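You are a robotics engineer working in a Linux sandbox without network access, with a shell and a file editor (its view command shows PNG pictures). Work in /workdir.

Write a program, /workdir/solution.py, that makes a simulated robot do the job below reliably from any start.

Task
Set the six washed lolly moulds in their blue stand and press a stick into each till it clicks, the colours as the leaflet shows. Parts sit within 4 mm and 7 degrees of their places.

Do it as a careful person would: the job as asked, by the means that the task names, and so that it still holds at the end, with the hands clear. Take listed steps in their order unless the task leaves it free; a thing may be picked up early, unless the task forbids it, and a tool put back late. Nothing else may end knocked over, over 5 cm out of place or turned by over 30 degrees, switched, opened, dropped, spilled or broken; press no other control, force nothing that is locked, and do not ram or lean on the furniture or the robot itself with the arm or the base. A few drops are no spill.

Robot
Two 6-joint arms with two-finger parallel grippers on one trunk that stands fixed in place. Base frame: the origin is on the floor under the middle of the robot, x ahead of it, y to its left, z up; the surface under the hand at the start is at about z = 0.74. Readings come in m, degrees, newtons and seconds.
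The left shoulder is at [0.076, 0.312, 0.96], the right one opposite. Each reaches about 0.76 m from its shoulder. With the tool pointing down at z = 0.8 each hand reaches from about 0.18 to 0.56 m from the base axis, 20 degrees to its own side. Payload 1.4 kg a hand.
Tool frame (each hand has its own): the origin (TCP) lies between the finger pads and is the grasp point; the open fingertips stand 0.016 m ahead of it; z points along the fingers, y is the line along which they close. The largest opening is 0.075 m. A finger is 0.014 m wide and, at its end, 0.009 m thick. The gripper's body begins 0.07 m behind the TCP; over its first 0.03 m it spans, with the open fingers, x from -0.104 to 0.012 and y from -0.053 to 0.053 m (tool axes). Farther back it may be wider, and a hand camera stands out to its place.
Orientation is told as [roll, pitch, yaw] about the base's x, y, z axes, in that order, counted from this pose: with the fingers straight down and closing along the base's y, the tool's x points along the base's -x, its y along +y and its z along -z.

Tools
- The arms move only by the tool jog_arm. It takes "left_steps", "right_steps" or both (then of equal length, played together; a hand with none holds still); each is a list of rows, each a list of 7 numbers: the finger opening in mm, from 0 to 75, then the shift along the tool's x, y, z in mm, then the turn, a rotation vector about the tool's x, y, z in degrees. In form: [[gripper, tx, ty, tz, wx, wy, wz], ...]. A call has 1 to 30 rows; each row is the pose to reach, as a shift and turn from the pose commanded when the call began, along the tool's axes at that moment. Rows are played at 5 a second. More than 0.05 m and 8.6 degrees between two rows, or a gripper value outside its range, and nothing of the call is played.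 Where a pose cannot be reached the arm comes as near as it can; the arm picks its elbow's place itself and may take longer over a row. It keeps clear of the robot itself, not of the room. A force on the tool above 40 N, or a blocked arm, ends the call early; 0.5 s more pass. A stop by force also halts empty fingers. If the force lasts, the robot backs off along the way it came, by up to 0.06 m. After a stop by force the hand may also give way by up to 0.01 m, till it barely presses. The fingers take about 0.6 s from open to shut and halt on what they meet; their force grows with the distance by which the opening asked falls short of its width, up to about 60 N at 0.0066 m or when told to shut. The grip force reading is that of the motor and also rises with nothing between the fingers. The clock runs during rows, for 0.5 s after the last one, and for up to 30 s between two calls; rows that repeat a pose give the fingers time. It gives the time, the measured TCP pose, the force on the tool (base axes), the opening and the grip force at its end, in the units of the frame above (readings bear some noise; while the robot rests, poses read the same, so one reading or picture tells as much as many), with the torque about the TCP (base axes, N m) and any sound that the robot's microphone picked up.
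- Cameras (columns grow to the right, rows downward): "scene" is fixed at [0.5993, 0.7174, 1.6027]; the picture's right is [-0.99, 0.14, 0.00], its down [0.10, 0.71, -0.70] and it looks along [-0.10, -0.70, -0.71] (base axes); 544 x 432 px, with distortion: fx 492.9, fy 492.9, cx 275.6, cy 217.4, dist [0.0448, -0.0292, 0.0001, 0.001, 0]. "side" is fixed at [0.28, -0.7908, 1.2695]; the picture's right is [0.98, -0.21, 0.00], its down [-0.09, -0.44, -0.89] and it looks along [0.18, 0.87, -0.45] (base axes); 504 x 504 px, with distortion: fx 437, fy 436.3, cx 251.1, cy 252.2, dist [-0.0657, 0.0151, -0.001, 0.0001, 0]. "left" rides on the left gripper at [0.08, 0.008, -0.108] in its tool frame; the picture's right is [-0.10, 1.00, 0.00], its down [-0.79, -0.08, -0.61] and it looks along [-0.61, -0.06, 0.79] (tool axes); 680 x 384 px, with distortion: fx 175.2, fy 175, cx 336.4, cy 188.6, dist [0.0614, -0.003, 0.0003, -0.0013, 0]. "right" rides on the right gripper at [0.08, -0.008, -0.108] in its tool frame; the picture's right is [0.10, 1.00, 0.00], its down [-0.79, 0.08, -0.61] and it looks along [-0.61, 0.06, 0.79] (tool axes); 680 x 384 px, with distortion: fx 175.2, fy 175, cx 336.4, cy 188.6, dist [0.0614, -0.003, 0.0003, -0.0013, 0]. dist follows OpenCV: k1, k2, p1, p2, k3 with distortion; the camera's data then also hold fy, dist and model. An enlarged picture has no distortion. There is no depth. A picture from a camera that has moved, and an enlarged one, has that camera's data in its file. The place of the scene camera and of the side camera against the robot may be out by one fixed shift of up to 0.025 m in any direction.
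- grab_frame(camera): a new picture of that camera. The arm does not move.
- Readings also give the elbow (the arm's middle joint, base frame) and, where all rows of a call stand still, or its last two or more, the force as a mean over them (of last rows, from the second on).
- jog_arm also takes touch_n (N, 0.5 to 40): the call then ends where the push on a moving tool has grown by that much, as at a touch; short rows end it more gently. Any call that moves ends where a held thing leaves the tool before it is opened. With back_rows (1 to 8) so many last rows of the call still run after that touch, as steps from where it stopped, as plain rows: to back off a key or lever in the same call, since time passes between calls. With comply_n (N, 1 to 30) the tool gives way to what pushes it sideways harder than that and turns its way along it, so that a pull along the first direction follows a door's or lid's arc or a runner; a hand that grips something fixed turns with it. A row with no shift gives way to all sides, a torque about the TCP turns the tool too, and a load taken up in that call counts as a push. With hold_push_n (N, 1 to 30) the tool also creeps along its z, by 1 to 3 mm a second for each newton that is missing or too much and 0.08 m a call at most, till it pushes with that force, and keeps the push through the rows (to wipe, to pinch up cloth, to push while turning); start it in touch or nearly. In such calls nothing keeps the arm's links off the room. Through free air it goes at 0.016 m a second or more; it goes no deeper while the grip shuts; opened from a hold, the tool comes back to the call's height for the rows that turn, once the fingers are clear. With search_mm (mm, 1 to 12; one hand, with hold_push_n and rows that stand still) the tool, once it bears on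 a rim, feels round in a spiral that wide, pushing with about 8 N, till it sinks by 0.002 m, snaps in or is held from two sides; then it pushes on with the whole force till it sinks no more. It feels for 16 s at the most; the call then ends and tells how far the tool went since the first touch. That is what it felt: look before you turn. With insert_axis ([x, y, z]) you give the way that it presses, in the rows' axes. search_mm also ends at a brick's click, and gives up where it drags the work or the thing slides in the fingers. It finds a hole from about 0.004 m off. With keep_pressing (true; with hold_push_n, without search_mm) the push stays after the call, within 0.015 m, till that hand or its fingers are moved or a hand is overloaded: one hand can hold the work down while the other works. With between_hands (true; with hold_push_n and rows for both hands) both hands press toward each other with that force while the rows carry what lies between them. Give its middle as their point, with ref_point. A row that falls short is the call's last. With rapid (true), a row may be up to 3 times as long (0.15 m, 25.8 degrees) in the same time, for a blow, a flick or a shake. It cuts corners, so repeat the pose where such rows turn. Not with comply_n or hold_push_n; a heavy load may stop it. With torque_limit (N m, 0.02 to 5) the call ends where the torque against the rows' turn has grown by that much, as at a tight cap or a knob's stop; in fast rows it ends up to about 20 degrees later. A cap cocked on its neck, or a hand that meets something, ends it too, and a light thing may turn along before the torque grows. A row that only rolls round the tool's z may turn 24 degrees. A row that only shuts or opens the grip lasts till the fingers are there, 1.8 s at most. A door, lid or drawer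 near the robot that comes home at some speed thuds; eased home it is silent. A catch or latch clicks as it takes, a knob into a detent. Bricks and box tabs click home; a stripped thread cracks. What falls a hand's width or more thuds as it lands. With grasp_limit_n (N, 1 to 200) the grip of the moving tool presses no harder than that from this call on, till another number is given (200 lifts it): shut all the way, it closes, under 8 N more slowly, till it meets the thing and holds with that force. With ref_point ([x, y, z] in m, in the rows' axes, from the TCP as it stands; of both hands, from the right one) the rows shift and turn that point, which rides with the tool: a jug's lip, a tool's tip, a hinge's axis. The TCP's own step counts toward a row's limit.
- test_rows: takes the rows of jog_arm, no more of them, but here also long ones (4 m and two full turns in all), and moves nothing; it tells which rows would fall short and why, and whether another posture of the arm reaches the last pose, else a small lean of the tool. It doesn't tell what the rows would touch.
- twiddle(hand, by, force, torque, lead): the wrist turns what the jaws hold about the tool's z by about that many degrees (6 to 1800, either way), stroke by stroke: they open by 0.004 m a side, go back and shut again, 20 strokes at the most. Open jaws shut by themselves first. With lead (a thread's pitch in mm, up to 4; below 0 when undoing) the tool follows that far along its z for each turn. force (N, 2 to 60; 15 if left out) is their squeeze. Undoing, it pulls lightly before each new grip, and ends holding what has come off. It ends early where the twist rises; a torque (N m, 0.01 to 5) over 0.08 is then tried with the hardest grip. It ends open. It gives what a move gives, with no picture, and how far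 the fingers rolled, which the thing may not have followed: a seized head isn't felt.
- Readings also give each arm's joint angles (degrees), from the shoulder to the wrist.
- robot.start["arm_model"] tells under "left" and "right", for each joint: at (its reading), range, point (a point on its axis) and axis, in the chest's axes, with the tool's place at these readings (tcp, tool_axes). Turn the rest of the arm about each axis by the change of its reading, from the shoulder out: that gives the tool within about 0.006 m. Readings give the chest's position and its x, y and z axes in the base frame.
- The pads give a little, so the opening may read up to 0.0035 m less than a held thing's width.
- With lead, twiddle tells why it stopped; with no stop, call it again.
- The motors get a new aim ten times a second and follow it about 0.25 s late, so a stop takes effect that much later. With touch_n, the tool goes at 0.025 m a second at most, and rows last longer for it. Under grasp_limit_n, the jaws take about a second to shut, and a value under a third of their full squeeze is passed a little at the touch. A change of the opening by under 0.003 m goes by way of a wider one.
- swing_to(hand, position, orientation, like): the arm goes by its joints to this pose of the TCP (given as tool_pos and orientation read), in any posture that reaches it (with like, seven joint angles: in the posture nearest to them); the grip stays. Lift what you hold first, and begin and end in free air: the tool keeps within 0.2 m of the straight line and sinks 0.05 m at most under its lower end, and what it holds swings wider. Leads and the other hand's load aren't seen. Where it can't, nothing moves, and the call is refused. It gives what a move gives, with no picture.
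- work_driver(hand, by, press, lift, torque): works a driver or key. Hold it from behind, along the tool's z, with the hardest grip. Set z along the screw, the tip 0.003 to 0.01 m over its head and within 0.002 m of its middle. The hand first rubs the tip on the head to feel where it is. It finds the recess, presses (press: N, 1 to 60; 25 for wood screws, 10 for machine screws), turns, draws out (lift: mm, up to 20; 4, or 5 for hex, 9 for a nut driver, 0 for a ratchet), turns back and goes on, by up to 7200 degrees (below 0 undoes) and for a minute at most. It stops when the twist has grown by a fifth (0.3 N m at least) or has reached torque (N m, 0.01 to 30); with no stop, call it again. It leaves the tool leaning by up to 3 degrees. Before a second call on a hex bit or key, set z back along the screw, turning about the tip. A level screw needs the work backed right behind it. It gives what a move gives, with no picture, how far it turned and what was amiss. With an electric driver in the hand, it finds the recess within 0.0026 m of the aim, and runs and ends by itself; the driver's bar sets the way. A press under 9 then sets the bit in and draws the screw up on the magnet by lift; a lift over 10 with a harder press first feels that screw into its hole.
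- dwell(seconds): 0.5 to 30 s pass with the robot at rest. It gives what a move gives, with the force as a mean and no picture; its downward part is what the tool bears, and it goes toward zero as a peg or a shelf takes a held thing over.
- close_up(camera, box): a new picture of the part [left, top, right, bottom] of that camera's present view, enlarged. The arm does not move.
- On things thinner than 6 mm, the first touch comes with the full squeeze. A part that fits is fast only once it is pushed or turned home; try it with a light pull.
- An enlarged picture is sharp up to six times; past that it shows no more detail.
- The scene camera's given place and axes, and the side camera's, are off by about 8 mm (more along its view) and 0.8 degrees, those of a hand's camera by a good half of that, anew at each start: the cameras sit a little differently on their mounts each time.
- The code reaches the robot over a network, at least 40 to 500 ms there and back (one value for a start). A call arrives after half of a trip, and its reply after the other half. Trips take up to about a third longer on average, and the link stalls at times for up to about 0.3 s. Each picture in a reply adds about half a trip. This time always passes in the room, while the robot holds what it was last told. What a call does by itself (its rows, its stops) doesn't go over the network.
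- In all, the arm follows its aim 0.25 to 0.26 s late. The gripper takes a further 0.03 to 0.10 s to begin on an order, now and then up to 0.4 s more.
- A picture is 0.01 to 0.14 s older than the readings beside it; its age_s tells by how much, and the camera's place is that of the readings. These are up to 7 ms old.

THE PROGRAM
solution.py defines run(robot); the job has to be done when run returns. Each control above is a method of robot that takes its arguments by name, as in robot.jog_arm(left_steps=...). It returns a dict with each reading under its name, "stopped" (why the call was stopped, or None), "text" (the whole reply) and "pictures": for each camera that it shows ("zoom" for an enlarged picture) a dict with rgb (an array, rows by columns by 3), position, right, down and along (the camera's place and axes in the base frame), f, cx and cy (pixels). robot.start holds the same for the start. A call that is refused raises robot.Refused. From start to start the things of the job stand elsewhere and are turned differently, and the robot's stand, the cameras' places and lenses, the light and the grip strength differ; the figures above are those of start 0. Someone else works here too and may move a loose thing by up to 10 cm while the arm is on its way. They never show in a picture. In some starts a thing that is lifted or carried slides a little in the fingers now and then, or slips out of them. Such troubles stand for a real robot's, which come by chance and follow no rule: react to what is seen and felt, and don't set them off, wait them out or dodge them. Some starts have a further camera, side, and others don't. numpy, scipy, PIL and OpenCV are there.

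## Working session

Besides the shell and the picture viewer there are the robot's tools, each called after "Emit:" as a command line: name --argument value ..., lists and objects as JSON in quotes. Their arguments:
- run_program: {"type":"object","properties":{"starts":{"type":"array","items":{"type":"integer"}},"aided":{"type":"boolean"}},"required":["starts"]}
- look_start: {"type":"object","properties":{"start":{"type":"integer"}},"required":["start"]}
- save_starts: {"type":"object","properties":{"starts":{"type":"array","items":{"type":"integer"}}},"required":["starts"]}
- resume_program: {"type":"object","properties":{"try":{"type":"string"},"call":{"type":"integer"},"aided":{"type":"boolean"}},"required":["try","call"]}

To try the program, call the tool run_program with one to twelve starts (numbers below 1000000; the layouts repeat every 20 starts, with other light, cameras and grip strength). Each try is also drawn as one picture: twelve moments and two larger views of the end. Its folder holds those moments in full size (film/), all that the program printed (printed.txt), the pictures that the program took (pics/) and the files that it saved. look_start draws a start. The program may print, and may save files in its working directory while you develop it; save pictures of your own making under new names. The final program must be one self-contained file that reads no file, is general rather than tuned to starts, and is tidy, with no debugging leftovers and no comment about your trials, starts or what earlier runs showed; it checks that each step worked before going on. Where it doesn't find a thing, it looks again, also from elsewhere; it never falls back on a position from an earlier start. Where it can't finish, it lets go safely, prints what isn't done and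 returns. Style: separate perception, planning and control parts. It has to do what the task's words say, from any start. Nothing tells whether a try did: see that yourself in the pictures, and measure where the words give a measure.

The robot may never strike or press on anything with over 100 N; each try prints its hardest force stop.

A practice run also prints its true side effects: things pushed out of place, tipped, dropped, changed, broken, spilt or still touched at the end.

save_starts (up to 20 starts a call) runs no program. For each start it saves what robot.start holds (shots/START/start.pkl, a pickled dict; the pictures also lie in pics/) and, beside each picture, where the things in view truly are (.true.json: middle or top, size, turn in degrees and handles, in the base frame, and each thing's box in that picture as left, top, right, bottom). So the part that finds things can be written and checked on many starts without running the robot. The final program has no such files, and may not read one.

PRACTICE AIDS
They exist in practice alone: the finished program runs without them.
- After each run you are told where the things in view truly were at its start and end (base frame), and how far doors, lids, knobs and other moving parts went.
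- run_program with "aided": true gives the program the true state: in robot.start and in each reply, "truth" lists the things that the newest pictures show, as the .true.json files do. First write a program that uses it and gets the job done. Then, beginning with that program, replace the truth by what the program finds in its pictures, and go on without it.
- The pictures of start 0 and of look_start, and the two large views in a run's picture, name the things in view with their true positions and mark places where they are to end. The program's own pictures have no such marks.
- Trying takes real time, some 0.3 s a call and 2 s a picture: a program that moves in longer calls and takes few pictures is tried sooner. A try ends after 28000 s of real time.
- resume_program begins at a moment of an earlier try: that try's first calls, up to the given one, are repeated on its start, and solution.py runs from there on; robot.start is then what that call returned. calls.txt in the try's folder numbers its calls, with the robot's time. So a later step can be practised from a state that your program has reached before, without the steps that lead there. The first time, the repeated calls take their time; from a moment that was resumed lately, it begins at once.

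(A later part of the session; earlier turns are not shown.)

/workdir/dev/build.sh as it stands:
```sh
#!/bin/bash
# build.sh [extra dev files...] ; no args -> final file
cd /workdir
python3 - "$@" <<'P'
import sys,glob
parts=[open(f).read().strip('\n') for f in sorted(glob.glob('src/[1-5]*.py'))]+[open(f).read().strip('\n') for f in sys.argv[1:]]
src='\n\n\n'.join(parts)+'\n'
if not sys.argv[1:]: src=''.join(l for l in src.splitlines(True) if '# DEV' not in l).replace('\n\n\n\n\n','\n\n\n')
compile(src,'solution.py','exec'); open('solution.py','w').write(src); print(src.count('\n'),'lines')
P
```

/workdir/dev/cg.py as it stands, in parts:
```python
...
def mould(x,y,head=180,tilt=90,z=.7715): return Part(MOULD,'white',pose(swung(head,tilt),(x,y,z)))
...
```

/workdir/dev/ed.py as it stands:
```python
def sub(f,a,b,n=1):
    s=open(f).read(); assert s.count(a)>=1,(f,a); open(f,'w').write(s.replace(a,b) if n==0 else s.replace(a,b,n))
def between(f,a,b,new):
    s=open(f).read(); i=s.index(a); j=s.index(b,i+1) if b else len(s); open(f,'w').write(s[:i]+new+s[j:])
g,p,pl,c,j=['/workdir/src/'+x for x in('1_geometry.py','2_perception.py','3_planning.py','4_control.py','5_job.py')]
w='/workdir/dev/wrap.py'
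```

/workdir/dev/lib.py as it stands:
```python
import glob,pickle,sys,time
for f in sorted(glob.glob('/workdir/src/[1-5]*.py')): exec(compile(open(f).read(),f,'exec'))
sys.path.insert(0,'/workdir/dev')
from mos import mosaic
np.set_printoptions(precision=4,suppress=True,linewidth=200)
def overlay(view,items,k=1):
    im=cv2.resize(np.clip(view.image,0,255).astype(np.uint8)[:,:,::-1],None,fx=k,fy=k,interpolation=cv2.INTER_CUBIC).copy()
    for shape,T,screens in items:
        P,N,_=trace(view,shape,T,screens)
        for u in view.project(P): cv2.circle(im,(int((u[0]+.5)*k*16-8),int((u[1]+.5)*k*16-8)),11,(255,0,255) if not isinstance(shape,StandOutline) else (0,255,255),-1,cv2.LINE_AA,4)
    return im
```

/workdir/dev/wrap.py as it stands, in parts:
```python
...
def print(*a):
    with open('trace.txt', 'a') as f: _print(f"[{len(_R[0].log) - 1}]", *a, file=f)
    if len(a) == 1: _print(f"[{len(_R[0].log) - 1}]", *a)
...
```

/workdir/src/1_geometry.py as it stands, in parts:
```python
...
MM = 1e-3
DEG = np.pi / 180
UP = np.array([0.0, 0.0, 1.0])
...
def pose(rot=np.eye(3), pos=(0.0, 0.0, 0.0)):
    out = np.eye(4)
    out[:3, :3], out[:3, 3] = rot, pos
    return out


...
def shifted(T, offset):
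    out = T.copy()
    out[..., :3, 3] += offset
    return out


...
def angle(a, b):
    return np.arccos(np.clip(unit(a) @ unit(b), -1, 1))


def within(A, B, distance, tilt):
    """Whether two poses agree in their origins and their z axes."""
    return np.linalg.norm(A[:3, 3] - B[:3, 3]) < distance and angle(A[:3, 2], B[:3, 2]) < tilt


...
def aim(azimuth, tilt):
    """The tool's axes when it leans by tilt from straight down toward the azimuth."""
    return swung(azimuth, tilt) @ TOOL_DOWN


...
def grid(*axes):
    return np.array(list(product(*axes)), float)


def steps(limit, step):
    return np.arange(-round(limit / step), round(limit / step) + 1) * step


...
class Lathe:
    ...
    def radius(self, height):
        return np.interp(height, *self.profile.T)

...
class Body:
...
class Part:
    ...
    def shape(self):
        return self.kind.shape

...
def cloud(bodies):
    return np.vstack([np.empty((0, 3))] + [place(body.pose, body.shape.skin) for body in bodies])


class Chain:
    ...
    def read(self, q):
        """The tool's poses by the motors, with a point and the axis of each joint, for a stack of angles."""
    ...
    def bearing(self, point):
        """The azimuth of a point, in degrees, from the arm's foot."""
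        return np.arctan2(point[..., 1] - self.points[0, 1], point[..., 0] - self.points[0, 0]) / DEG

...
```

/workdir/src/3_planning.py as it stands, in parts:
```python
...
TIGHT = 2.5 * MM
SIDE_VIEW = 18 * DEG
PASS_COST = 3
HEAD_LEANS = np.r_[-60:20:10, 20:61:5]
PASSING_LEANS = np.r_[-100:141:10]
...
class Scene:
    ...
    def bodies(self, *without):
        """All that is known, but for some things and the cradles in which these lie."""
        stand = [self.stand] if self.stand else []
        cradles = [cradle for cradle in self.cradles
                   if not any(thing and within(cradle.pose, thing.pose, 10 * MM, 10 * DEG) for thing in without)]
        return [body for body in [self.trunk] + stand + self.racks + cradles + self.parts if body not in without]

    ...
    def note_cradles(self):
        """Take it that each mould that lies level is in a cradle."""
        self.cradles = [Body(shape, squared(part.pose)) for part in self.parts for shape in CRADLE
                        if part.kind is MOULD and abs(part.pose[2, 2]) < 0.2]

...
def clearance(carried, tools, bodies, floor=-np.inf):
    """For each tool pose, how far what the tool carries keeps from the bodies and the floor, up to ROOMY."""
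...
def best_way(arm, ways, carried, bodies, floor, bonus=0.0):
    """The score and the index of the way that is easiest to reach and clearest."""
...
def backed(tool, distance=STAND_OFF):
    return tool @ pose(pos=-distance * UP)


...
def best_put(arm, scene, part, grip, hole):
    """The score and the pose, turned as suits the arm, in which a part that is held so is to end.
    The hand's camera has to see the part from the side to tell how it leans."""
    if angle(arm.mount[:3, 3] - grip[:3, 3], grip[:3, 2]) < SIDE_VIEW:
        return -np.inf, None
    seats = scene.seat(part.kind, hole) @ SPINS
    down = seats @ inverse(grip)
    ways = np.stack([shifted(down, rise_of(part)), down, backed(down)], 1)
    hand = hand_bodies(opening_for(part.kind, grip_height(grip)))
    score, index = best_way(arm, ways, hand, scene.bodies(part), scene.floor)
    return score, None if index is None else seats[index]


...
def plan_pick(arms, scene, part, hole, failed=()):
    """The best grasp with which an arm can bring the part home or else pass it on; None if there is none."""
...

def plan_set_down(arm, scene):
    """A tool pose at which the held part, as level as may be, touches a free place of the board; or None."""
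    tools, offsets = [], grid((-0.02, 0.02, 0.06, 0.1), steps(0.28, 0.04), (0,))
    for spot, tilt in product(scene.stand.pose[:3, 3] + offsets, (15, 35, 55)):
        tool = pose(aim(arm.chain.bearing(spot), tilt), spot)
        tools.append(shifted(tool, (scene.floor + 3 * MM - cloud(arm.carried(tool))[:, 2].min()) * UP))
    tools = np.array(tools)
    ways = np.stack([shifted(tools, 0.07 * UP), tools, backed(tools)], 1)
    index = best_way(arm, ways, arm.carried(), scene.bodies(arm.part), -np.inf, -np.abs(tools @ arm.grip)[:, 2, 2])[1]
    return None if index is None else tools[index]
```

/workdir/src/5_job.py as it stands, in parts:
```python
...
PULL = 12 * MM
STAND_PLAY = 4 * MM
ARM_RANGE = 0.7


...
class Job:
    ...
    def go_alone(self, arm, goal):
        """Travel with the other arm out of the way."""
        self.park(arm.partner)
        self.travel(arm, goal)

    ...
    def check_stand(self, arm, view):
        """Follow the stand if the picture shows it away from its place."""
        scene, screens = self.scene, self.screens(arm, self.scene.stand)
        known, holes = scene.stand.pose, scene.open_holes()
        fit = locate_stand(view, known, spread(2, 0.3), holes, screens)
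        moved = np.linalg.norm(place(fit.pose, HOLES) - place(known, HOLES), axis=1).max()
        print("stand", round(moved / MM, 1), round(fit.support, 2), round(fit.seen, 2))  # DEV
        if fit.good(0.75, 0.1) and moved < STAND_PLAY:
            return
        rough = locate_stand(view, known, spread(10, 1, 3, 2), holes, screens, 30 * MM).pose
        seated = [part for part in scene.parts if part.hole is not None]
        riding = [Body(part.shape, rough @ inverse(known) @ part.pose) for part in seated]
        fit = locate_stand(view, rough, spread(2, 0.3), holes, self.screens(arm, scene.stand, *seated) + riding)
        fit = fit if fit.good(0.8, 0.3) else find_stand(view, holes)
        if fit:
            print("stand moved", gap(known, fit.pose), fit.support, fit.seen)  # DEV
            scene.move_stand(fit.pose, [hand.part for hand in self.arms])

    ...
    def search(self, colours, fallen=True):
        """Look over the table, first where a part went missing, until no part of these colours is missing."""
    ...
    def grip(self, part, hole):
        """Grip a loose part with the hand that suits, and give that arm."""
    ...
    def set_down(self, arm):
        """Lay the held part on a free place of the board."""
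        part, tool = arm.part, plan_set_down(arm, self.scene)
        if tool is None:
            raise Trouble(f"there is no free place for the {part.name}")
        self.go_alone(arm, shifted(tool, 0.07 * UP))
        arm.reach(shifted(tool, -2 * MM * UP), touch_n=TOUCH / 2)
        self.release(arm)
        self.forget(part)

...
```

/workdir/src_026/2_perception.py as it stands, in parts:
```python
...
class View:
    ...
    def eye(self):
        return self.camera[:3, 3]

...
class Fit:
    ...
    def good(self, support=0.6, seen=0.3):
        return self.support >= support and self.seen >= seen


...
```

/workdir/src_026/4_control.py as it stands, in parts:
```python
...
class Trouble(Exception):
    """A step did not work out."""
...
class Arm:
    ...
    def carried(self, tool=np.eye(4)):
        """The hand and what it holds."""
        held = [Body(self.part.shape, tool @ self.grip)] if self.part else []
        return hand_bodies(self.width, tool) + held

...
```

```bash
cd /workdir; PYTHONPATH=dev python3 - <<'E'
from ed import *
sub(pl,"SIDE_VIEW = 18 * DEG\n","SIDE_VIEW = 18 * DEG\nMOST_LEAN = 68 * DEG\n")
sub(pl,'''    The hand's camera has to see the part from the side to tell how it leans."""
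    if angle(arm.mount[:3, 3] - grip[:3, 3], grip[:3, 2]) < SIDE_VIEW:
''','''    The hand's camera has to see the part from the side, and the seat under it."""
    if angle(arm.mount[:3, 3] - grip[:3, 3], grip[:3, 2]) < SIDE_VIEW or angle(grip[:3, 2], -UP) > MOST_LEAN:
''')
between(pl,"def plan_set_down",None,'''def lowered(arm, scene, tool):
    """A tool pose brought straight down until the hand or what it holds is about to touch the board."""
    return shifted(tool, (scene.floor + 3 * MM - cloud(arm.carried(tool))[:, 2].min()) * UP)


def plan_set_down(arm, scene):
    """A tool pose at which the held part, as level as may be, touches a free place of the board; or None."""
    spots = scene.stand.pose[:3, 3] + grid((-0.02, 0.02, 0.06, 0.1), steps(0.28, 0.04), (0,))
    tools = np.array([lowered(arm, scene, pose(aim(arm.chain.bearing(spot), tilt), spot))
                      for spot, tilt in product(spots, (15, 35, 55))])
    ways = np.stack([shifted(tools, 0.07 * UP), tools, backed(tools)], 1)
    index = best_way(arm, ways, arm.carried(), scene.bodies(arm.part), -np.inf, -np.abs(tools @ arm.grip)[:, 2, 2])[1]
    return None if index is None else tools[index]
''')
sub(j,"STAND_PLAY = 4 * MM\n","STAND_PLAY = 4 * MM\nSTAND_RANGE = 0.15\n")
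sub(j,"        if fit.good(0.75, 0.1) and moved < STAND_PLAY:\n","        if fit.seen < 0.1 or (fit.good(0.75, 0.1) and moved < STAND_PLAY):\n")
sub(j,"        if fit:\n            print(\"stand moved\"","        if fit and fit.good(0.7) and within(known, fit.pose, STAND_RANGE, 10 * DEG):\n            print(\"stand moved\"")
sub(j,'''        """Lay the held part on a free place of the board."""
        part, tool = arm.part, plan_set_down(arm, self.scene)
        if tool is None:
            raise Trouble(f"there is no free place for the {part.name}")
        self.go_alone(arm, shifted(tool, 0.07 * UP))
''','''        """Lay the held part on a free place of the board or, failing that, on what is under the hand."""
        part, tool = arm.part, plan_set_down(arm, self.scene)
        if tool is None:
            tool = lowered(arm, self.scene, arm.tool)
        else:
            self.go_alone(arm, shifted(tool, 0.07 * UP))
''')
E
grep -h "stand moved" runs/0[12]*/trace.txt runs/030*/trace.txt | awk '{print}' | python3 -c "
import sys,re
for l in sys.stdin:
    m=re.search(r'\[\s*([-\d. e]+)\]\s+([\d.]+) ([\d.]+)\s*$',l.split('stand moved')[1])
    if not m: continue
    v=list(map(float,m[1].split())); d=(v[0]**2+v[1]**2+v[2]**2)**.5
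    if d>0.012 or float(m[2])<0.8: print(l.strip())
"
```

```text
[274] stand moved [-0.     0.     0.    -0.004 -0.002 -0.002] 0.6274509803921569 0.8693181818181818
[516] stand moved [ 0.34  -0.069  0.019 -0.042  0.019 -1.588] 0.6147540983606558 1.0
```

```bash
cd /workdir; for d in runs/0*; do if [ -f $d/printed.txt ] && ! grep -q "TEST DROP" $d/printed.txt; then grep -H -E "slipped|left the tool|slid" $d/printed.txt | cut -c1-170; fi; done
```

```text
runs/015_start107/printed.txt:front middle mould: the left arm was stopped: stopped in row 9 (left hand): the held thing left the tool; the commanded pose is now the meas
runs/017_start112/printed.txt:[113] back left mould: the left arm was stopped: stopped in row 3 (left hand): the held thing left the tool; the commanded pose is now the m
runs/017_start118/printed.txt:[327] front middle stick: the pink stick has slid in the fingers
runs/017_start119/printed.txt:[117] back left mould: the left arm was stopped: stopped in row 3 (left hand): the held thing left the tool; the commanded pose is now the m
runs/017_start119/printed.txt:[131] back left mould: the left arm was stopped: stopped in row 1 (left hand): the held thing left the tool; the commanded pose is now the m
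runs/018_start138/printed.txt:front middle mould: the white mould slipped out of the left hand
runs/023_start154/printed.txt:back right mould: the left arm was stopped: stopped in row 8 (left hand): the held thing left the tool; the commanded pose is now the measur
runs/023_start154/printed.txt:back middle mould: the white mould has slid in the fingers
runs/023_start159/printed.txt:back left mould: the left arm was stopped: stopped in row 8 (left hand): the held thing left the tool; the commanded pose is now the measure
runs/023_start161/printed.txt:front left mould: the left arm was stopped: stopped in row 3 (left hand): the held thing left the tool; the commanded pose is now the measur
runs/023_start161/printed.txt:front left stick: the green stick has slid in the fingers
runs/023_start163/printed.txt:front middle mould: the left arm was stopped: stopped in row 7 (left hand): the held thing left the tool; the commanded pose is now the meas
runs/023_start163/printed.txt:front left mould: the white mould has slid in the fingers
runs/023_start163/printed.txt:back left stick: the red stick has slid in the fingers
runs/023_start163/printed.txt:back middle mould: the white mould has slid in the fingers
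runs/023_start163/printed.txt:back middle mould: the white mould has slid in the fingers
runs/025_start161/printed.txt:[246] front left mould: the left arm was stopped: stopped in row 13 (left hand): the held thing left the tool; the commanded pose is now the
runs/026_start164/printed.txt:back left mould: the left arm was stopped: stopped in row 10 (left hand): the held thing left the tool; the commanded pose is now the measur
runs/027_start179/printed.txt:back left mould: the white mould has slid in the fingers
runs/027_start181/printed.txt:front left mould: the left arm was stopped: stopped in row 3 (left hand): the held thing left the tool; the commanded pose is now the measur
runs/027_start183/printed.txt:front right mould: the left arm was stopped: stopped in row 10 (left hand): the held thing left the tool; the commanded pose is now the meas
runs/027_start186/printed.txt:front middle mould: the left arm was stopped: stopped in row 3 (left hand): the held thing left the tool; the commanded pose is now the meas
```

```bash
cd /workdir; cat > dev/cz.py <<'E'
exec(open('/workdir/dev/cg.py').read().split("def show")[0])
S.note_cradles()
rng=np.random.default_rng(1)
_of=opening_for
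def trial(p):
    global opening_for
    out=[]
    for slack,least in((18,34),(9,0)):
        opening_for=lambda kind,height:max(2*kind.shape.radius(height)+slack*MM,least*MM)
        out.append(plan_pick(J.arms,S,p,2) is not None)
        if out[0]: break
    opening_for=_of
    return out
n=a=b=0; t=time.time()
while n<120:
    x,y,h=rng.uniform(.33,.64),rng.uniform(-.17,.34),rng.uniform(0,360)
    p=mould(x,y,h,86,.7714); p.pose=p.pose@pose(pos=(0,0,.0135))
    others=[q for q in all_ if rng.random()<.5]; S.parts=others+[p]
    if clearance([Body(p.shape,np.eye(4))],p.pose[None],S.bodies(p)+[])[0]<0: continue
    r=trial(p); n+=1; a+=r[0]; b+=any(r)
    if not r[0]: print('%.3f %.3f %.0f'%(x,y,h),r)
print(n,a,b,time.time()-t)
E
dev/py dev/cz.py
```

```text
[ 1. -0.  0.]
0.604 -0.009 8 [False, False]
0.582 0.068 98 [False, False]
0.625 -0.055 59 [False, False]
0.627 -0.053 204 [False, False]
0.607 0.057 154 [False, False]
0.631 -0.049 139 [False, True]
0.629 -0.045 49 [False, False]
0.625 0.025 165 [False, True]
0.580 0.203 274 [False, False]
0.599 0.012 242 [False, False]
0.605 -0.042 245 [False, False]
0.614 0.018 204 [False, False]
0.607 -0.021 27 [False, False]
0.622 -0.080 346 [False, False]
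0.588 0.062 262 [False, False]
0.607 0.032 198 [False, False]
120 104 106 180.64279770851135
```

```bash
cd /workdir; dev/build.sh; grep -nE "_tb|dg\(|\.force|DEV|open\(|truth" solution.py; awk 'length>120' solution.py | wc -l; python3 -m pyflakes solution.py 2>&1 | head; cp solution.py solution_031.py; rm -rf src_031; cp -r src src_031
```

```text
1935 lines
0
python3.13: No module named pyflakes
```

Emit:
run_program --starts '[188,189,190,191,192,193,194,195,196,197,198,199]' --aided false

```text
start 188: the program ran to its end; ended at 717 s after 398 calls; force stops 0; side effects: none; picture: runs/031_start188/film.png
truly, at the start (base frame, m): lolly mould middle [0.583, 0.325, 0.771], turned -90.0 degrees; lolly mould middle [0.583, 0.25, 0.771], turned -90.0 degrees; lolly mould middle [0.583, 0.175, 0.771], turned -90.0 degrees; lolly mould middle [0.413, 0.325, 0.771], turned -90.0 degrees; lolly mould middle [0.413, 0.25, 0.771], turned -90.0 degrees; lolly mould middle [0.413, 0.175, 0.771], turned -90.0 degrees; lolly stick middle [0.405, -0.31, 0.802], turned -90.0 degrees; lolly stick middle [0.405, -0.21, 0.802], turned -90.0 degrees; lolly stick middle [0.485, -0.31, 0.802], turned -90.0 degrees; lolly stick middle [0.565, -0.21, 0.802], turned -90.0 degrees; lolly stick middle [0.565, -0.31, 0.802], turned -90.0 degrees; lolly stick middle [0.485, -0.21, 0.802], turned -90.0 degrees
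truly, at the end (base frame, m): lolly mould middle [0.45, 0.058, 0.803], turned 144.0 degrees; lolly mould middle [0.449, -0.075, 0.803], turned -136.0 degrees; lolly mould middle [0.521, -0.011, 0.803], turned 140.0 degrees; lolly mould middle [0.448, -0.01, 0.803], turned 125.0 degrees; lolly mould middle [0.52, 0.058, 0.803], turned -130.0 degrees; lolly mould middle [0.522, -0.076, 0.803], turned -147.0 degrees; lolly stick middle [0.52, 0.058, 0.838], turned -42.0 degrees; lolly stick middle [0.521, -0.011, 0.838], turned -105.0 degrees; lolly stick middle [0.522, -0.076, 0.838], turned -39.0 degrees; lolly stick middle [0.45, 0.058, 0.838], turned -40.0 degrees; lolly stick middle [0.448, -0.01, 0.838], turned -77.0 degrees; lolly stick middle [0.449, -0.075, 0.838], turned -70.0 degrees
All six moulds stand with their sticks clicked in.

start 189: the program ran to its end; ended at 864 s after 401 calls; force stops 0; side effects: none; picture: runs/031_start189/film.png
truly, at the start (base frame, m): lolly mould middle [0.583, 0.325, 0.771], turned -90.0 degrees; lolly mould middle [0.583, 0.25, 0.771], turned -90.0 degrees; lolly mould middle [0.583, 0.175, 0.771], turned -90.0 degrees; lolly mould middle [0.413, 0.325, 0.771], turned -90.0 degrees; lolly mould middle [0.413, 0.25, 0.771], turned -90.0 degrees; lolly mould middle [0.413, 0.175, 0.771], turned -90.0 degrees; lolly stick middle [0.405, -0.31, 0.802], turned -90.0 degrees; lolly stick middle [0.405, -0.21, 0.802], turned -90.0 degrees; lolly stick middle [0.485, -0.31, 0.802], turned -90.0 degrees; lolly stick middle [0.565, -0.21, 0.802], turned -90.0 degrees; lolly stick middle [0.565, -0.31, 0.802], turned -90.0 degrees; lolly stick middle [0.485, -0.21, 0.802], turned -90.0 degrees
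truly, at the end (base frame, m): lolly mould middle [0.448, 0.056, 0.803], turned 151.0 degrees; lolly mould middle [0.449, -0.076, 0.803], turned 152.0 degrees; lolly mould middle [0.523, -0.011, 0.803], turned 142.0 degrees; lolly mould middle [0.451, -0.011, 0.803], turned 127.0 degrees; lolly mould middle [0.52, 0.057, 0.803], turned 139.0 degrees; lolly mould middle [0.52, -0.079, 0.803], turned 132.0 degrees; lolly stick middle [0.52, 0.057, 0.838], turned -64.0 degrees; lolly stick middle [0.523, -0.011, 0.838], turned -97.0 degrees; lolly stick middle [0.52, -0.079, 0.838], turned -79.0 degrees; lolly stick middle [0.448, 0.056, 0.838], turned -52.0 degrees; lolly stick middle [0.451, -0.011, 0.838], turned -63.0 degrees; lolly stick middle [0.449, -0.076, 0.838], turned -43.0 degrees
All six moulds stand with their sticks clicked in.

start 190: the program ran to its end; ended at 741 s after 389 calls; force stops 0; side effects: none; picture: runs/031_start190/film.png
truly, at the start (base frame, m): lolly mould middle [0.583, 0.325, 0.771], turned -90.0 degrees; lolly mould middle [0.583, 0.25, 0.771], turned -90.0 degrees; lolly mould middle [0.583, 0.175, 0.771], turned -90.0 degrees; lolly mould middle [0.413, 0.325, 0.771], turned -90.0 degrees; lolly mould middle [0.413, 0.25, 0.771], turned -90.0 degrees; lolly mould middle [0.413, 0.175, 0.771], turned -90.0 degrees; lolly stick middle [0.405, -0.31, 0.802], turned -90.0 degrees; lolly stick middle [0.405, -0.21, 0.802], turned -90.0 degrees; lolly stick middle [0.485, -0.31, 0.802], turned -90.0 degrees; lolly stick middle [0.565, -0.21, 0.802], turned -90.0 degrees; lolly stick middle [0.565, -0.31, 0.802], turned -90.0 degrees; lolly stick middle [0.485, -0.21, 0.802], turned -90.0 degrees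; mould stand middle [0.485, -0.01, 0.783], turned -90.0 degrees; wooden draining board middle [0.505, -0.01, 0.771], turned -90.0 degrees
truly, at the end (base frame, m): lolly mould middle [0.448, 0.058, 0.803], turned 150.0 degrees; lolly mould middle [0.448, -0.076, 0.803], turned 126.0 degrees; lolly mould middle [0.522, -0.009, 0.803], turned 128.0 degrees; lolly mould middle [0.448, -0.008, 0.803], turned 144.0 degrees; lolly mould middle [0.521, 0.058, 0.803], turned 135.0 degrees; lolly mould middle [0.52, -0.076, 0.803], turned -135.0 degrees; lolly stick middle [0.521, 0.058, 0.838], turned -67.0 degrees; lolly stick middle [0.522, -0.009, 0.838], turned -94.0 degrees; lolly stick middle [0.52, -0.076, 0.838], turned -79.0 degrees; lolly stick middle [0.448, 0.058, 0.838], turned -63.0 degrees; lolly stick middle [0.448, -0.008, 0.838], turned -71.0 degrees; lolly stick middle [0.448, -0.076, 0.838], turned -68.0 degrees
All six moulds stand with their sticks clicked in.

start 191: the program ran to its end; ended at 758 s after 403 calls; force stops 0; side effects: none; picture: runs/031_start191/film.png
truly, at the start (base frame, m): lolly mould middle [0.583, 0.325, 0.771], turned -90.0 degrees; lolly mould middle [0.583, 0.25, 0.771], turned -90.0 degrees; lolly mould middle [0.583, 0.175, 0.771], turned -90.0 degrees; lolly mould middle [0.413, 0.325, 0.771], turned -90.0 degrees; lolly mould middle [0.413, 0.25, 0.771], turned -90.0 degrees; lolly mould middle [0.413, 0.175, 0.771], turned -90.0 degrees; lolly stick middle [0.405, -0.31, 0.802], turned -90.0 degrees; lolly stick middle [0.405, -0.21, 0.802], turned -90.0 degrees; lolly stick middle [0.485, -0.31, 0.802], turned -90.0 degrees; lolly stick middle [0.565, -0.21, 0.802], turned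 -90.0 degrees; lolly stick middle [0.565, -0.31, 0.802], turned -90.0 degrees; lolly stick middle [0.485, -0.21, 0.802], turned -90.0 degrees
truly, at the end (base frame, m): lolly mould middle [0.448, 0.058, 0.803], turned 150.0 degrees; lolly mould middle [0.448, -0.076, 0.803], turned -155.0 degrees; lolly mould middle [0.52, -0.01, 0.803], turned 125.0 degrees; lolly mould middle [0.449, -0.01, 0.803], turned 152.0 degrees; lolly mould middle [0.52, 0.057, 0.803], turned -141.0 degrees; lolly mould middle [0.52, -0.076, 0.803], turned -148.0 degrees; lolly stick middle [0.52, 0.057, 0.838], turned -61.0 degrees; lolly stick middle [0.52, -0.01, 0.838], turned -58.0 degrees; lolly stick middle [0.52, -0.076, 0.838], turned -56.0 degrees; lolly stick middle [0.448, 0.058, 0.838], turned -66.0 degrees; lolly stick middle [0.449, -0.01, 0.838], turned -71.0 degrees; lolly stick middle [0.448, -0.076, 0.838], turned -48.0 degrees
All six moulds stand with their sticks clicked in.

start 192: the program ran to its end; ended at 690 s after 404 calls; force stops 0; side effects: none; picture: runs/031_start192/film.png
truly, at the start (base frame, m): lolly mould middle [0.583, 0.325, 0.771], turned -90.0 degrees; lolly mould middle [0.583, 0.25, 0.771], turned -90.0 degrees; lolly mould middle [0.583, 0.175, 0.771], turned -90.0 degrees; lolly mould middle [0.413, 0.325, 0.771], turned -90.0 degrees; lolly mould middle [0.413, 0.25, 0.771], turned -90.0 degrees; lolly mould middle [0.413, 0.175, 0.771], turned -90.0 degrees; lolly stick middle [0.405, -0.31, 0.802], turned -90.0 degrees; lolly stick middle [0.405, -0.21, 0.802], turned -90.0 degrees; lolly stick middle [0.485, -0.31, 0.802], turned -90.0 degrees; lolly stick middle [0.565, -0.21, 0.802], turned -90.0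 degrees; lolly stick middle [0.565, -0.31, 0.802], turned -90.0 degrees; lolly stick middle [0.485, -0.21, 0.802], turned -90.0 degrees; mould stand middle [0.485, -0.01, 0.783], turned -90.0 degrees; wooden draining board middle [0.505, -0.01, 0.771], turned -90.0 degrees
truly, at the end (base frame, m): lolly mould middle [0.448, 0.057, 0.803], turned 138.0 degrees; lolly mould middle [0.448, -0.077, 0.803], turned 125.0 degrees; lolly mould middle [0.52, -0.01, 0.803], turned 88.0 degrees; lolly mould middle [0.448, -0.009, 0.803], turned 122.0 degrees; lolly mould middle [0.522, 0.059, 0.803], turned 135.0 degrees; lolly mould middle [0.52, -0.077, 0.803], turned -149.0 degrees; lolly stick middle [0.522, 0.059, 0.838], turned -72.0 degrees; lolly stick middle [0.52, -0.01, 0.838], turned -100.0 degrees; lolly stick middle [0.52, -0.077, 0.838], turned -76.0 degrees; lolly stick middle [0.448, 0.057, 0.838], turned -43.0 degrees; lolly stick middle [0.448, -0.009, 0.838], turned -79.0 degrees; lolly stick middle [0.448, -0.077, 0.838], turned -50.0 degrees
All six moulds stand with their sticks clicked in.

start 193: the program ran to its end; ended at 714 s after 411 calls; force stops 0; side effects: none; picture: runs/031_start193/film.png
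truly, at the start (base frame, m): lolly mould middle [0.583, 0.325, 0.771], turned -90.0 degrees; lolly mould middle [0.583, 0.25, 0.771], turned -90.0 degrees; lolly mould middle [0.583, 0.175, 0.771], turned -90.0 degrees; lolly mould middle [0.413, 0.325, 0.771], turned -90.0 degrees; lolly mould middle [0.413, 0.25, 0.771], turned -90.0 degrees; lolly mould middle [0.413, 0.175, 0.771], turned -90.0 degrees; lolly stick middle [0.405, -0.31, 0.802], turned -90.0 degrees; lolly stick middle [0.405, -0.21, 0.802], turned -90.0 degrees; lolly stick middle [0.485, -0.31, 0.802], turned -90.0 degrees; lolly stick middle [0.565, -0.21, 0.802], turned -90.0 degrees; lolly stick middle [0.565, -0.31, 0.802], turned -90.0 degrees; lolly stick middle [0.485, -0.21, 0.802], turned -90.0 degrees
truly, at the end (base frame, m): lolly mould middle [0.448, 0.057, 0.803], turned 143.0 degrees; lolly mould middle [0.45, -0.076, 0.803], turned -152.0 degrees; lolly mould middle [0.52, -0.009, 0.803], turned 117.0 degrees; lolly mould middle [0.448, -0.009, 0.803], turned 157.0 degrees; lolly mould middle [0.519, 0.057, 0.803], turned 132.0 degrees; lolly mould middle [0.523, -0.077, 0.803], turned 130.0 degrees; lolly stick middle [0.519, 0.057, 0.838], turned -25.0 degrees; lolly stick middle [0.52, -0.009, 0.838], turned -45.0 degrees; lolly stick middle [0.523, -0.077, 0.838], turned -80.0 degrees; lolly stick middle [0.448, 0.057, 0.838], turned -44.0 degrees; lolly stick middle [0.448, -0.009, 0.838], turned -73.0 degrees; lolly stick middle [0.45, -0.076, 0.838], turned -67.0 degrees
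All six moulds stand with their sticks clicked in.

start 194: the program ran to its end; ended at 717 s after 405 calls; force stops 0; side effects: none; picture: runs/031_start194/film.png
truly, at the start (base frame, m): lolly mould middle [0.583, 0.325, 0.771], turned -90.0 degrees; lolly mould middle [0.583, 0.25, 0.771], turned -90.0 degrees; lolly mould middle [0.583, 0.175, 0.771], turned -90.0 degrees; lolly mould middle [0.413, 0.325, 0.771], turned -90.0 degrees; lolly mould middle [0.413, 0.25, 0.771], turned -90.0 degrees; lolly mould middle [0.413, 0.175, 0.771], turned -90.0 degrees; lolly stick middle [0.405, -0.31, 0.802], turned -90.0 degrees; lolly stick middle [0.405, -0.21, 0.802], turned -90.0 degrees; lolly stick middle [0.485, -0.31, 0.802], turned -90.0 degrees; lolly stick middle [0.565, -0.21, 0.802], turned -90.0 degrees; lolly stick middle [0.565, -0.31, 0.802], turned -90.0 degrees; lolly stick middle [0.485, -0.21, 0.802], turned -90.0 degrees; mould stand middle [0.485, -0.01, 0.783], turned -90.0 degrees; wooden draining board middle [0.505, -0.01, 0.771], turned -90.0 degrees
truly, at the end (base frame, m): lolly mould middle [0.449, 0.057, 0.803], turned 142.0 degrees; lolly mould middle [0.449, -0.076, 0.803], turned 131.0 degrees; lolly mould middle [0.521, -0.009, 0.803], turned 125.0 degrees; lolly mould middle [0.45, -0.01, 0.803], turned 125.0 degrees; lolly mould middle [0.522, 0.057, 0.803], turned -152.0 degrees; lolly mould middle [0.522, -0.078, 0.803], turned 135.0 degrees; lolly stick middle [0.522, 0.057, 0.838], turned -64.0 degrees; lolly stick middle [0.521, -0.009, 0.838], turned -57.0 degrees; lolly stick middle [0.522, -0.078, 0.838], turned -111.0 degrees; lolly stick middle [0.449, 0.057, 0.838], turned -57.0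 degrees; lolly stick middle [0.45, -0.01, 0.838], turned -69.0 degrees; lolly stick middle [0.449, -0.076, 0.838], turned -48.0 degrees
All six moulds stand with their sticks clicked in.

start 195: the program ran to its end; ended at 835 s after 410 calls; force stops 0; side effects: none; picture: runs/031_start195/film.png
truly, at the start (base frame, m): lolly mould middle [0.583, 0.325, 0.771], turned -90.0 degrees; lolly mould middle [0.583, 0.25, 0.771], turned -90.0 degrees; lolly mould middle [0.583, 0.175, 0.771], turned -90.0 degrees; lolly mould middle [0.413, 0.325, 0.771], turned -90.0 degrees; lolly mould middle [0.413, 0.25, 0.771], turned -90.0 degrees; lolly mould middle [0.413, 0.175, 0.771], turned -90.0 degrees; lolly stick middle [0.405, -0.31, 0.802], turned -90.0 degrees; lolly stick middle [0.405, -0.21, 0.802], turned -90.0 degrees; lolly stick middle [0.485, -0.31, 0.802], turned -90.0 degrees; lolly stick middle [0.565, -0.21, 0.802], turned -90.0 degrees; lolly stick middle [0.565, -0.31, 0.802], turned -90.0 degrees; lolly stick middle [0.485, -0.21, 0.802], turned -90.0 degrees; mould stand middle [0.485, -0.01, 0.783], turned -90.0 degrees; wooden draining board middle [0.505, -0.01, 0.771], turned -90.0 degrees
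truly, at the end (base frame, m): lolly mould middle [0.45, 0.057, 0.803], turned 150.0 degrees; lolly mould middle [0.45, -0.075, 0.803], turned 134.0 degrees; lolly mould middle [0.521, -0.01, 0.803], turned 134.0 degrees; lolly mould middle [0.448, -0.008, 0.803], turned 121.0 degrees; lolly mould middle [0.521, 0.059, 0.803], turned -134.0 degrees; lolly mould middle [0.522, -0.075, 0.803], turned 135.0 degrees; lolly stick middle [0.521, 0.059, 0.838], turned -37.0 degrees; lolly stick middle [0.521, -0.01, 0.838], turned -102.0 degrees; lolly stick middle [0.522, -0.075, 0.838], turned -60.0 degrees; lolly stick middle [0.45, 0.057, 0.838], turned -53.0 degrees; lolly stick middle [0.448, -0.008, 0.838], turned -69.0 degrees; lolly stick middle [0.45, -0.075, 0.838], turned -65.0 degrees
back middle stick: the yellow stick did not click
All six moulds stand with their sticks clicked in.

start 196: the program ran to its end; ended at 800 s after 430 calls; force stops 0; side effects: none; picture: runs/031_start196/film.png
truly, at the start (base frame, m): lolly mould middle [0.583, 0.325, 0.771], turned -90.0 degrees; lolly mould middle [0.583, 0.25, 0.771], turned -90.0 degrees; lolly mould middle [0.583, 0.175, 0.771], turned -90.0 degrees; lolly mould middle [0.413, 0.325, 0.771], turned -90.0 degrees; lolly mould middle [0.413, 0.25, 0.771], turned -90.0 degrees; lolly mould middle [0.413, 0.175, 0.771], turned -90.0 degrees; lolly stick middle [0.405, -0.31, 0.802], turned -90.0 degrees; lolly stick middle [0.405, -0.21, 0.802], turned -90.0 degrees; lolly stick middle [0.485, -0.31, 0.802], turned -90.0 degrees; lolly stick middle [0.565, -0.21, 0.802], turned -90.0 degrees; lolly stick middle [0.565, -0.31, 0.802], turned -90.0 degrees; lolly stick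 middle [0.485, -0.21, 0.802], turned -90.0 degrees
truly, at the end (base frame, m): lolly mould middle [0.451, 0.056, 0.803], turned 155.0 degrees; lolly mould middle [0.45, -0.077, 0.803], turned 128.0 degrees; lolly mould middle [0.521, -0.01, 0.803], turned 112.0 degrees; lolly mould middle [0.451, -0.01, 0.803], turned 154.0 degrees; lolly mould middle [0.523, 0.056, 0.803], turned 135.0 degrees; lolly mould middle [0.521, -0.077, 0.803], turned 165.0 degrees; lolly stick middle [0.523, 0.056, 0.838], turned -29.0 degrees; lolly stick middle [0.521, -0.01, 0.838], turned -57.0 degrees; lolly stick middle [0.521, -0.077, 0.838], turned -78.0 degrees; lolly stick middle [0.451, 0.056, 0.838], turned -67.0 degrees; lolly stick middle [0.451, -0.01, 0.838], turned -73.0 degrees; lolly stick middle [0.45, -0.077, 0.838], turned -45.0 degrees
back right mould: the white mould is not where it was expected
All six moulds stand with their sticks clicked in.

start 197: the program ran to its end; ended at 740 s after 422 calls; force stops 1, the hardest at 40 N; side effects: none; picture: runs/031_start197/film.png
truly, at the start (base frame, m): lolly mould middle [0.583, 0.325, 0.771], turned -90.0 degrees; lolly mould middle [0.583, 0.25, 0.771], turned -90.0 degrees; lolly mould middle [0.583, 0.175, 0.771], turned -90.0 degrees; lolly mould middle [0.413, 0.325, 0.771], turned -90.0 degrees; lolly mould middle [0.413, 0.25, 0.771], turned -90.0 degrees; lolly mould middle [0.413, 0.175, 0.771], turned -90.0 degrees; lolly stick middle [0.405, -0.31, 0.802], turned -90.0 degrees; lolly stick middle [0.405, -0.21, 0.802], turned -90.0 degrees; lolly stick middle [0.485, -0.31, 0.802], turned -90.0 degrees; lolly stick middle [0.565, -0.21, 0.802], turned -90.0 degrees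; lolly stick middle [0.565, -0.31, 0.802], turned -90.0 degrees; lolly stick middle [0.485, -0.21, 0.802], turned -90.0 degrees
truly, at the end (base frame, m): lolly mould middle [0.447, 0.057, 0.803], turned 152.0 degrees; lolly mould middle [0.448, -0.077, 0.803], turned 135.0 degrees; lolly mould middle [0.521, -0.011, 0.803], turned 126.0 degrees; lolly mould middle [0.448, -0.009, 0.803], turned 123.0 degrees; lolly mould middle [0.518, 0.058, 0.803], turned -107.0 degrees; lolly mould middle [0.519, -0.076, 0.803], turned 143.0 degrees; lolly stick middle [0.518, 0.058, 0.838], turned -68.0 degrees; lolly stick middle [0.521, -0.011, 0.838], turned -102.0 degrees; lolly stick middle [0.519, -0.076, 0.838], turned -81.0 degrees; lolly stick middle [0.447, 0.057, 0.838], turned -70.0 degrees; lolly stick middle [0.448, -0.009, 0.838], turned -76.0 degrees; lolly stick middle [0.448, -0.077, 0.838], turned -41.0 degrees
All six moulds stand with their sticks clicked in.

start 198: the program ran to its end; ended at 792 s after 427 calls; force stops 0; side effects: none; picture: runs/031_start198/film.png
truly, at the start (base frame, m): lolly mould middle [0.583, 0.325, 0.771], turned -90.0 degrees; lolly mould middle [0.583, 0.25, 0.771], turned -90.0 degrees; lolly mould middle [0.583, 0.175, 0.771], turned -90.0 degrees; lolly mould middle [0.413, 0.325, 0.771], turned -90.0 degrees; lolly mould middle [0.413, 0.25, 0.771], turned -90.0 degrees; lolly mould middle [0.413, 0.175, 0.771], turned -90.0 degrees; lolly stick middle [0.405, -0.31, 0.802], turned -90.0 degrees; lolly stick middle [0.405, -0.21, 0.802], turned -90.0 degrees; lolly stick middle [0.485, -0.31, 0.802], turned -90.0 degrees; lolly stick middle [0.565, -0.21, 0.802], turned -90.0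 degrees; lolly stick middle [0.565, -0.31, 0.802], turned -90.0 degrees; lolly stick middle [0.485, -0.21, 0.802], turned -90.0 degrees; mould stand middle [0.485, -0.01, 0.783], turned -90.0 degrees; wooden draining board middle [0.505, -0.01, 0.771], turned -90.0 degrees
truly, at the end (base frame, m): lolly mould middle [0.45, 0.057, 0.803], turned 144.0 degrees; lolly mould middle [0.448, -0.076, 0.803], turned 144.0 degrees; lolly mould middle [0.52, -0.011, 0.803], turned 135.0 degrees; lolly mould middle [0.449, -0.011, 0.803], turned 157.0 degrees; lolly mould middle [0.52, 0.058, 0.803], turned -145.0 degrees; lolly mould middle [0.519, -0.078, 0.803], turned -167.0 degrees; lolly stick middle [0.52, 0.058, 0.838], turned -29.0 degrees; lolly stick middle [0.52, -0.011, 0.838], turned -104.0 degrees; lolly stick middle [0.519, -0.078, 0.838], turned -46.0 degrees; lolly stick middle [0.45, 0.057, 0.838], turned -82.0 degrees; lolly stick middle [0.449, -0.011, 0.838], turned -59.0 degrees; lolly stick middle [0.448, -0.076, 0.838], turned -43.0 degrees
All six moulds stand with their sticks clicked in.

start 199: the program ran to its end; ended at 702 s after 421 calls; force stops 0; side effects: none; picture: runs/031_start199/film.png
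truly, at the start (base frame, m): lolly mould middle [0.583, 0.325, 0.771], turned -90.0 degrees; lolly mould middle [0.583, 0.25, 0.771], turned -90.0 degrees; lolly mould middle [0.583, 0.175, 0.771], turned -90.0 degrees; lolly mould middle [0.413, 0.325, 0.771], turned -90.0 degrees; lolly mould middle [0.413, 0.25, 0.771], turned -90.0 degrees; lolly mould middle [0.413, 0.175, 0.771], turned -90.0 degrees; lolly stick middle [0.405, -0.31, 0.802], turned -90.0 degrees; lolly stick middle [0.405, -0.21, 0.802], turned -90.0 degrees; lolly stick middle [0.485, -0.31, 0.802], turned -90.0 degrees; lolly stick middle [0.565, -0.21, 0.802], turned -90.0 degrees; lolly stick middle [0.565, -0.31, 0.802], turned -90.0 degrees; lolly stick middle [0.485, -0.21, 0.802], turned -90.0 degrees; mould stand middle [0.485, -0.01, 0.783], turned -90.0 degrees; wooden draining board middle [0.505, -0.01, 0.771], turned -90.0 degrees
truly, at the end (base frame, m): lolly mould middle [0.45, 0.057, 0.803], turned -114.0 degrees; lolly mould middle [0.448, -0.078, 0.803], turned 126.0 degrees; lolly mould middle [0.521, -0.009, 0.803], turned 126.0 degrees; lolly mould middle [0.449, -0.012, 0.803], turned -138.0 degrees; lolly mould middle [0.522, 0.056, 0.803], turned 146.0 degrees; lolly mould middle [0.522, -0.079, 0.803], turned 135.0 degrees; lolly stick middle [0.522, 0.056, 0.838], turned -71.0 degrees; lolly stick middle [0.521, -0.009, 0.838], turned -52.0 degrees; lolly stick middle [0.522, -0.079, 0.838], turned -103.0 degrees; lolly stick middle [0.45, 0.057, 0.838], turned -57.0 degrees; lolly stick middle [0.449, -0.012, 0.838], turned -65.0 degrees; lolly stick middle [0.448, -0.078, 0.838], turned -66.0 degrees
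All six moulds stand with their sticks clicked in.
```

View /workdir/runs/031_start197/film.png

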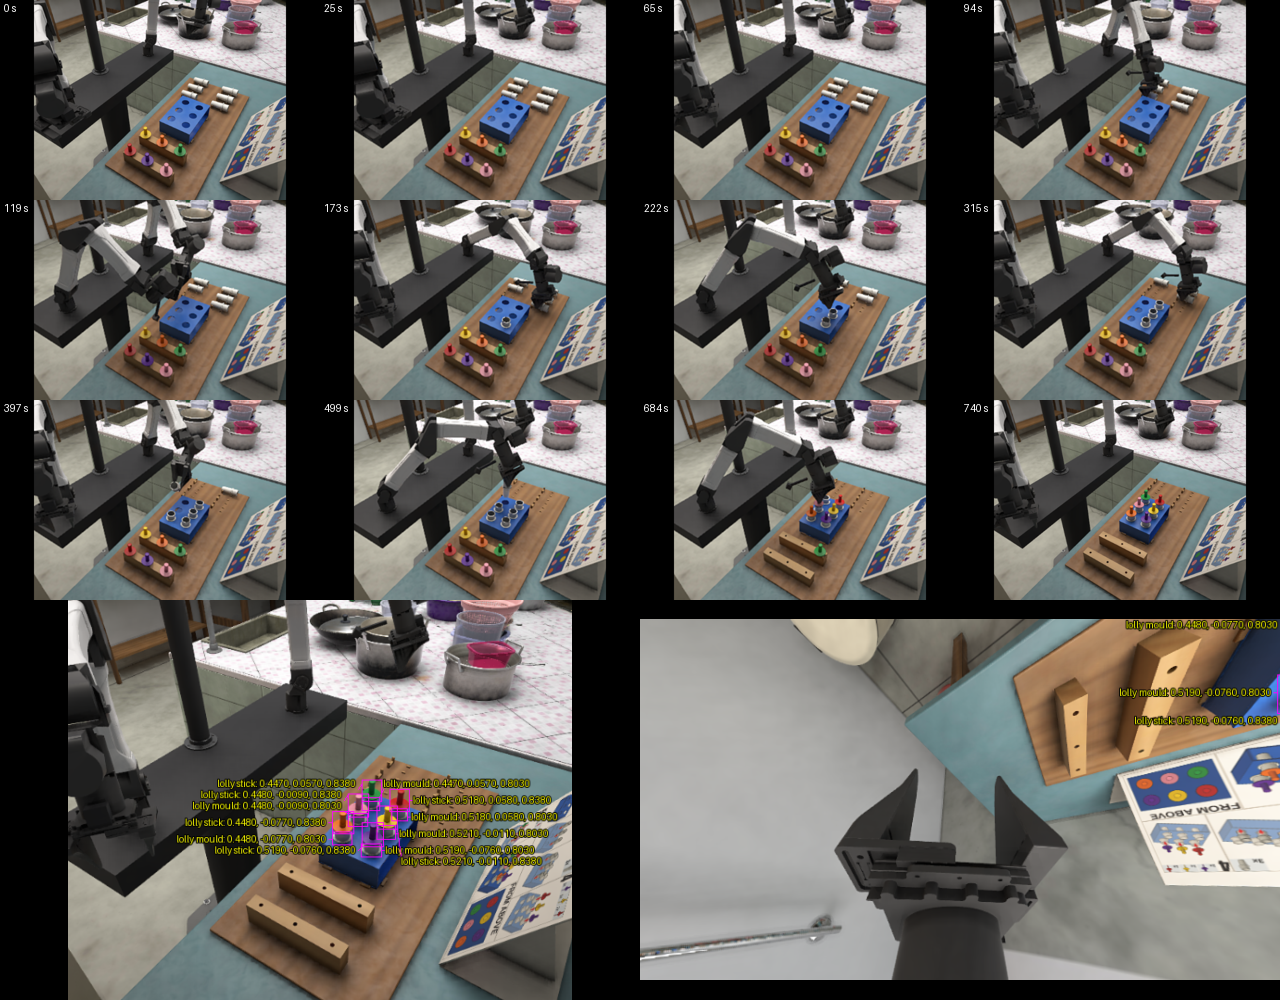

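```bash
cd /workdir; cat dev/calls.py; cat dev/stops.py; ls runs/031_start197; head -c 600 runs/031_start197/calls.txt; grep -n -i -E "force|stop" runs/031_start197/calls.txt | cut -c1-250 | head
```

```text
import pickle,sys,numpy as np
log=pickle.load(open(sys.argv[1]+'/log.pkl','rb'))
for i in range(int(sys.argv[2]),int(sys.argv[3])+1):
    n,k,r=log[i]; key=[x for x in k if x.endswith('_steps')]
    side=key[0].split('_')[0] if key else sys.argv[4] if len(sys.argv)>4 else 'left'
    print(i,n,side,len(k[key[0]]) if key else '',{a:b for a,b in k.items() if a not in key},r.get('time_s'),r.get(side+'_tool_pos'),r.get(side+'_joint angles'),r.get(side+'_gripper_width'),r.get(side+'_ft_force'),[p.get('age_s') for p in r.get('pictures',{}).values()],(r.get('stopped') or '')[:60])
import pickle,sys,numpy as np
np.set_printoptions(precision=3,suppress=True,linewidth=220)
for d in sys.argv[1:]:
    try: log=pickle.load(open(d+'/log.pkl','rb'))
    except Exception: continue
    for i,(n,k,r) in enumerate(log):
        s=r.get('stopped')
        if s and 'touch' not in str(s) and 'left the' not in str(s):
            print('==',d,i,s)
            for j in range(i-3,i+3):
                n,k,r=log[j]
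                if n!='jog_arm': print('  ',j,n); continue
                side='left' if 'left_steps' in k else 'right'; rows=k[side+'_steps']
                print('  ',j,side,len(rows),np.array(rows[-1]),{a:b for a,b in k.items() if 'steps' not in a},'pos',r[side+'_tool_pos'],'F',r[side+'_ft_force'],'w',r['left_gripper_width'],r['right_gripper_width'],r['stopped'])
calls.txt
film
film.png
pics
printed.txt
solution.py
1 3.7 s jog_arm
2 3.9 s close_up
3 5.4 s jog_arm
4 5.6 s close_up
5 6.9 s jog_arm
6 7.1 s close_up
7 7.5 s close_up
8 11.2 s jog_arm
9 11.5 s close_up
10 14.1 s jog_arm
11 14.3 s close_up
12 17.7 s jog_arm
13 17.9 s close_up
14 20.4 s jog_arm
15 20.6 s close_up
16 24.9 s jog_arm
17 28.4 s jog_arm
18 28.6 s close_up
19 29.9 s jog_arm
20 30.1 s close_up
21 31.6 s jog_arm
22 31.8 s close_up
23 32.2 s close_up
24 37.2 s jog_arm
25 37.4 s close_up
26 40.0 s jog_arm
27 40.2 s close_up
28 43.6 s jog_arm
29 43.8 s close_up
30 46.2 s jog_arm
31 46.4 s close_up
32 50.7 s jog_arm
33 55.5 s jog_arm
34 55.
```

```bash
cd /workdir; dev/build.sh dev/wrap.py
```

```text
2016 lines
```

Emit:
run_program --starts '[197,195]' --aided true

```text
start 197: the program ran to its end; ended at 743 s after 425 calls; force stops 0; side effects: none; picture: runs/032_start197/film.png
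truly, at the start (base frame, m): lolly mould middle [0.583, 0.325, 0.771], turned -90.0 degrees; lolly mould middle [0.583, 0.25, 0.771], turned -90.0 degrees; lolly mould middle [0.583, 0.175, 0.771], turned -90.0 degrees; lolly mould middle [0.413, 0.325, 0.771], turned -90.0 degrees; lolly mould middle [0.413, 0.25, 0.771], turned -90.0 degrees; lolly mould middle [0.413, 0.175, 0.771], turned -90.0 degrees; lolly stick middle [0.405, -0.31, 0.802], turned -90.0 degrees; lolly stick middle [0.405, -0.21, 0.802], turned -90.0 degrees; lolly stick middle [0.485, -0.31, 0.802], turned -90.0 degrees; lolly stick middle [0.565, -0.21, 0.802], turned -90.0 degrees; lolly stick middle [0.565, -0.31, 0.802], turned -90.0 degrees; lolly stick middle [0.485, -0.21, 0.802], turned -90.0 degrees
truly, at the end (base frame, m): lolly mould middle [0.448, 0.057, 0.803], turned 145.0 degrees; lolly mould middle [0.448, -0.076, 0.803], turned 127.0 degrees; lolly mould middle [0.52, -0.01, 0.803], turned 125.0 degrees; lolly mould middle [0.447, -0.009, 0.803], turned 164.0 degrees; lolly mould middle [0.522, 0.055, 0.803], turned -136.0 degrees; lolly mould middle [0.521, -0.077, 0.803], turned 133.0 degrees; lolly stick middle [0.522, 0.055, 0.838], turned -32.0 degrees; lolly stick middle [0.52, -0.01, 0.838], turned -108.0 degrees; lolly stick middle [0.521, -0.077, 0.838], turned -77.0 degrees; lolly stick middle [0.448, 0.057, 0.838], turned -56.0 degrees; lolly stick middle [0.447, -0.009, 0.838], turned -75.0 degrees; lolly stick middle [0.448, -0.076, 0.838], turned -40.0 degrees
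[425] All six moulds stand with their sticks clicked in.

start 195: the program ran to its end; ended at 848 s after 422 calls; force stops 0; side effects: none; picture: runs/032_start195/film.png
truly, at the start (base frame, m): lolly mould middle [0.583, 0.325, 0.771], turned -90.0 degrees; lolly mould middle [0.583, 0.25, 0.771], turned -90.0 degrees; lolly mould middle [0.583, 0.175, 0.771], turned -90.0 degrees; lolly mould middle [0.413, 0.325, 0.771], turned -90.0 degrees; lolly mould middle [0.413, 0.25, 0.771], turned -90.0 degrees; lolly mould middle [0.413, 0.175, 0.771], turned -90.0 degrees; lolly stick middle [0.405, -0.31, 0.802], turned -90.0 degrees; lolly stick middle [0.405, -0.21, 0.802], turned -90.0 degrees; lolly stick middle [0.485, -0.31, 0.802], turned -90.0 degrees; lolly stick middle [0.565, -0.21, 0.802], turned -90.0 degrees; lolly stick middle [0.565, -0.31, 0.802], turned -90.0 degrees; lolly stick middle [0.485, -0.21, 0.802], turned -90.0 degrees; mould stand middle [0.485, -0.01, 0.783], turned -90.0 degrees; wooden draining board middle [0.505, -0.01, 0.771], turned -90.0 degrees
truly, at the end (base frame, m): lolly mould middle [0.449, 0.058, 0.803], turned 144.0 degrees; lolly mould middle [0.449, -0.075, 0.803], turned 136.0 degrees; lolly mould middle [0.523, -0.008, 0.803], turned 137.0 degrees; lolly mould middle [0.449, -0.008, 0.803], turned 129.0 degrees; lolly mould middle [0.522, 0.059, 0.803], turned -122.0 degrees; lolly mould middle [0.523, -0.075, 0.803], turned 135.0 degrees; lolly stick middle [0.522, 0.059, 0.838], turned -65.0 degrees; lolly stick middle [0.523, -0.008, 0.838], turned -76.0 degrees; lolly stick middle [0.523, -0.075, 0.838], turned -42.0 degrees; lolly stick middle [0.449, 0.058, 0.838], turned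 -58.0 degrees; lolly stick middle [0.449, -0.008, 0.838], turned -50.0 degrees; lolly stick middle [0.449, -0.075, 0.838], turned -47.0 degrees
[422] All six moulds stand with their sticks clicked in.
```

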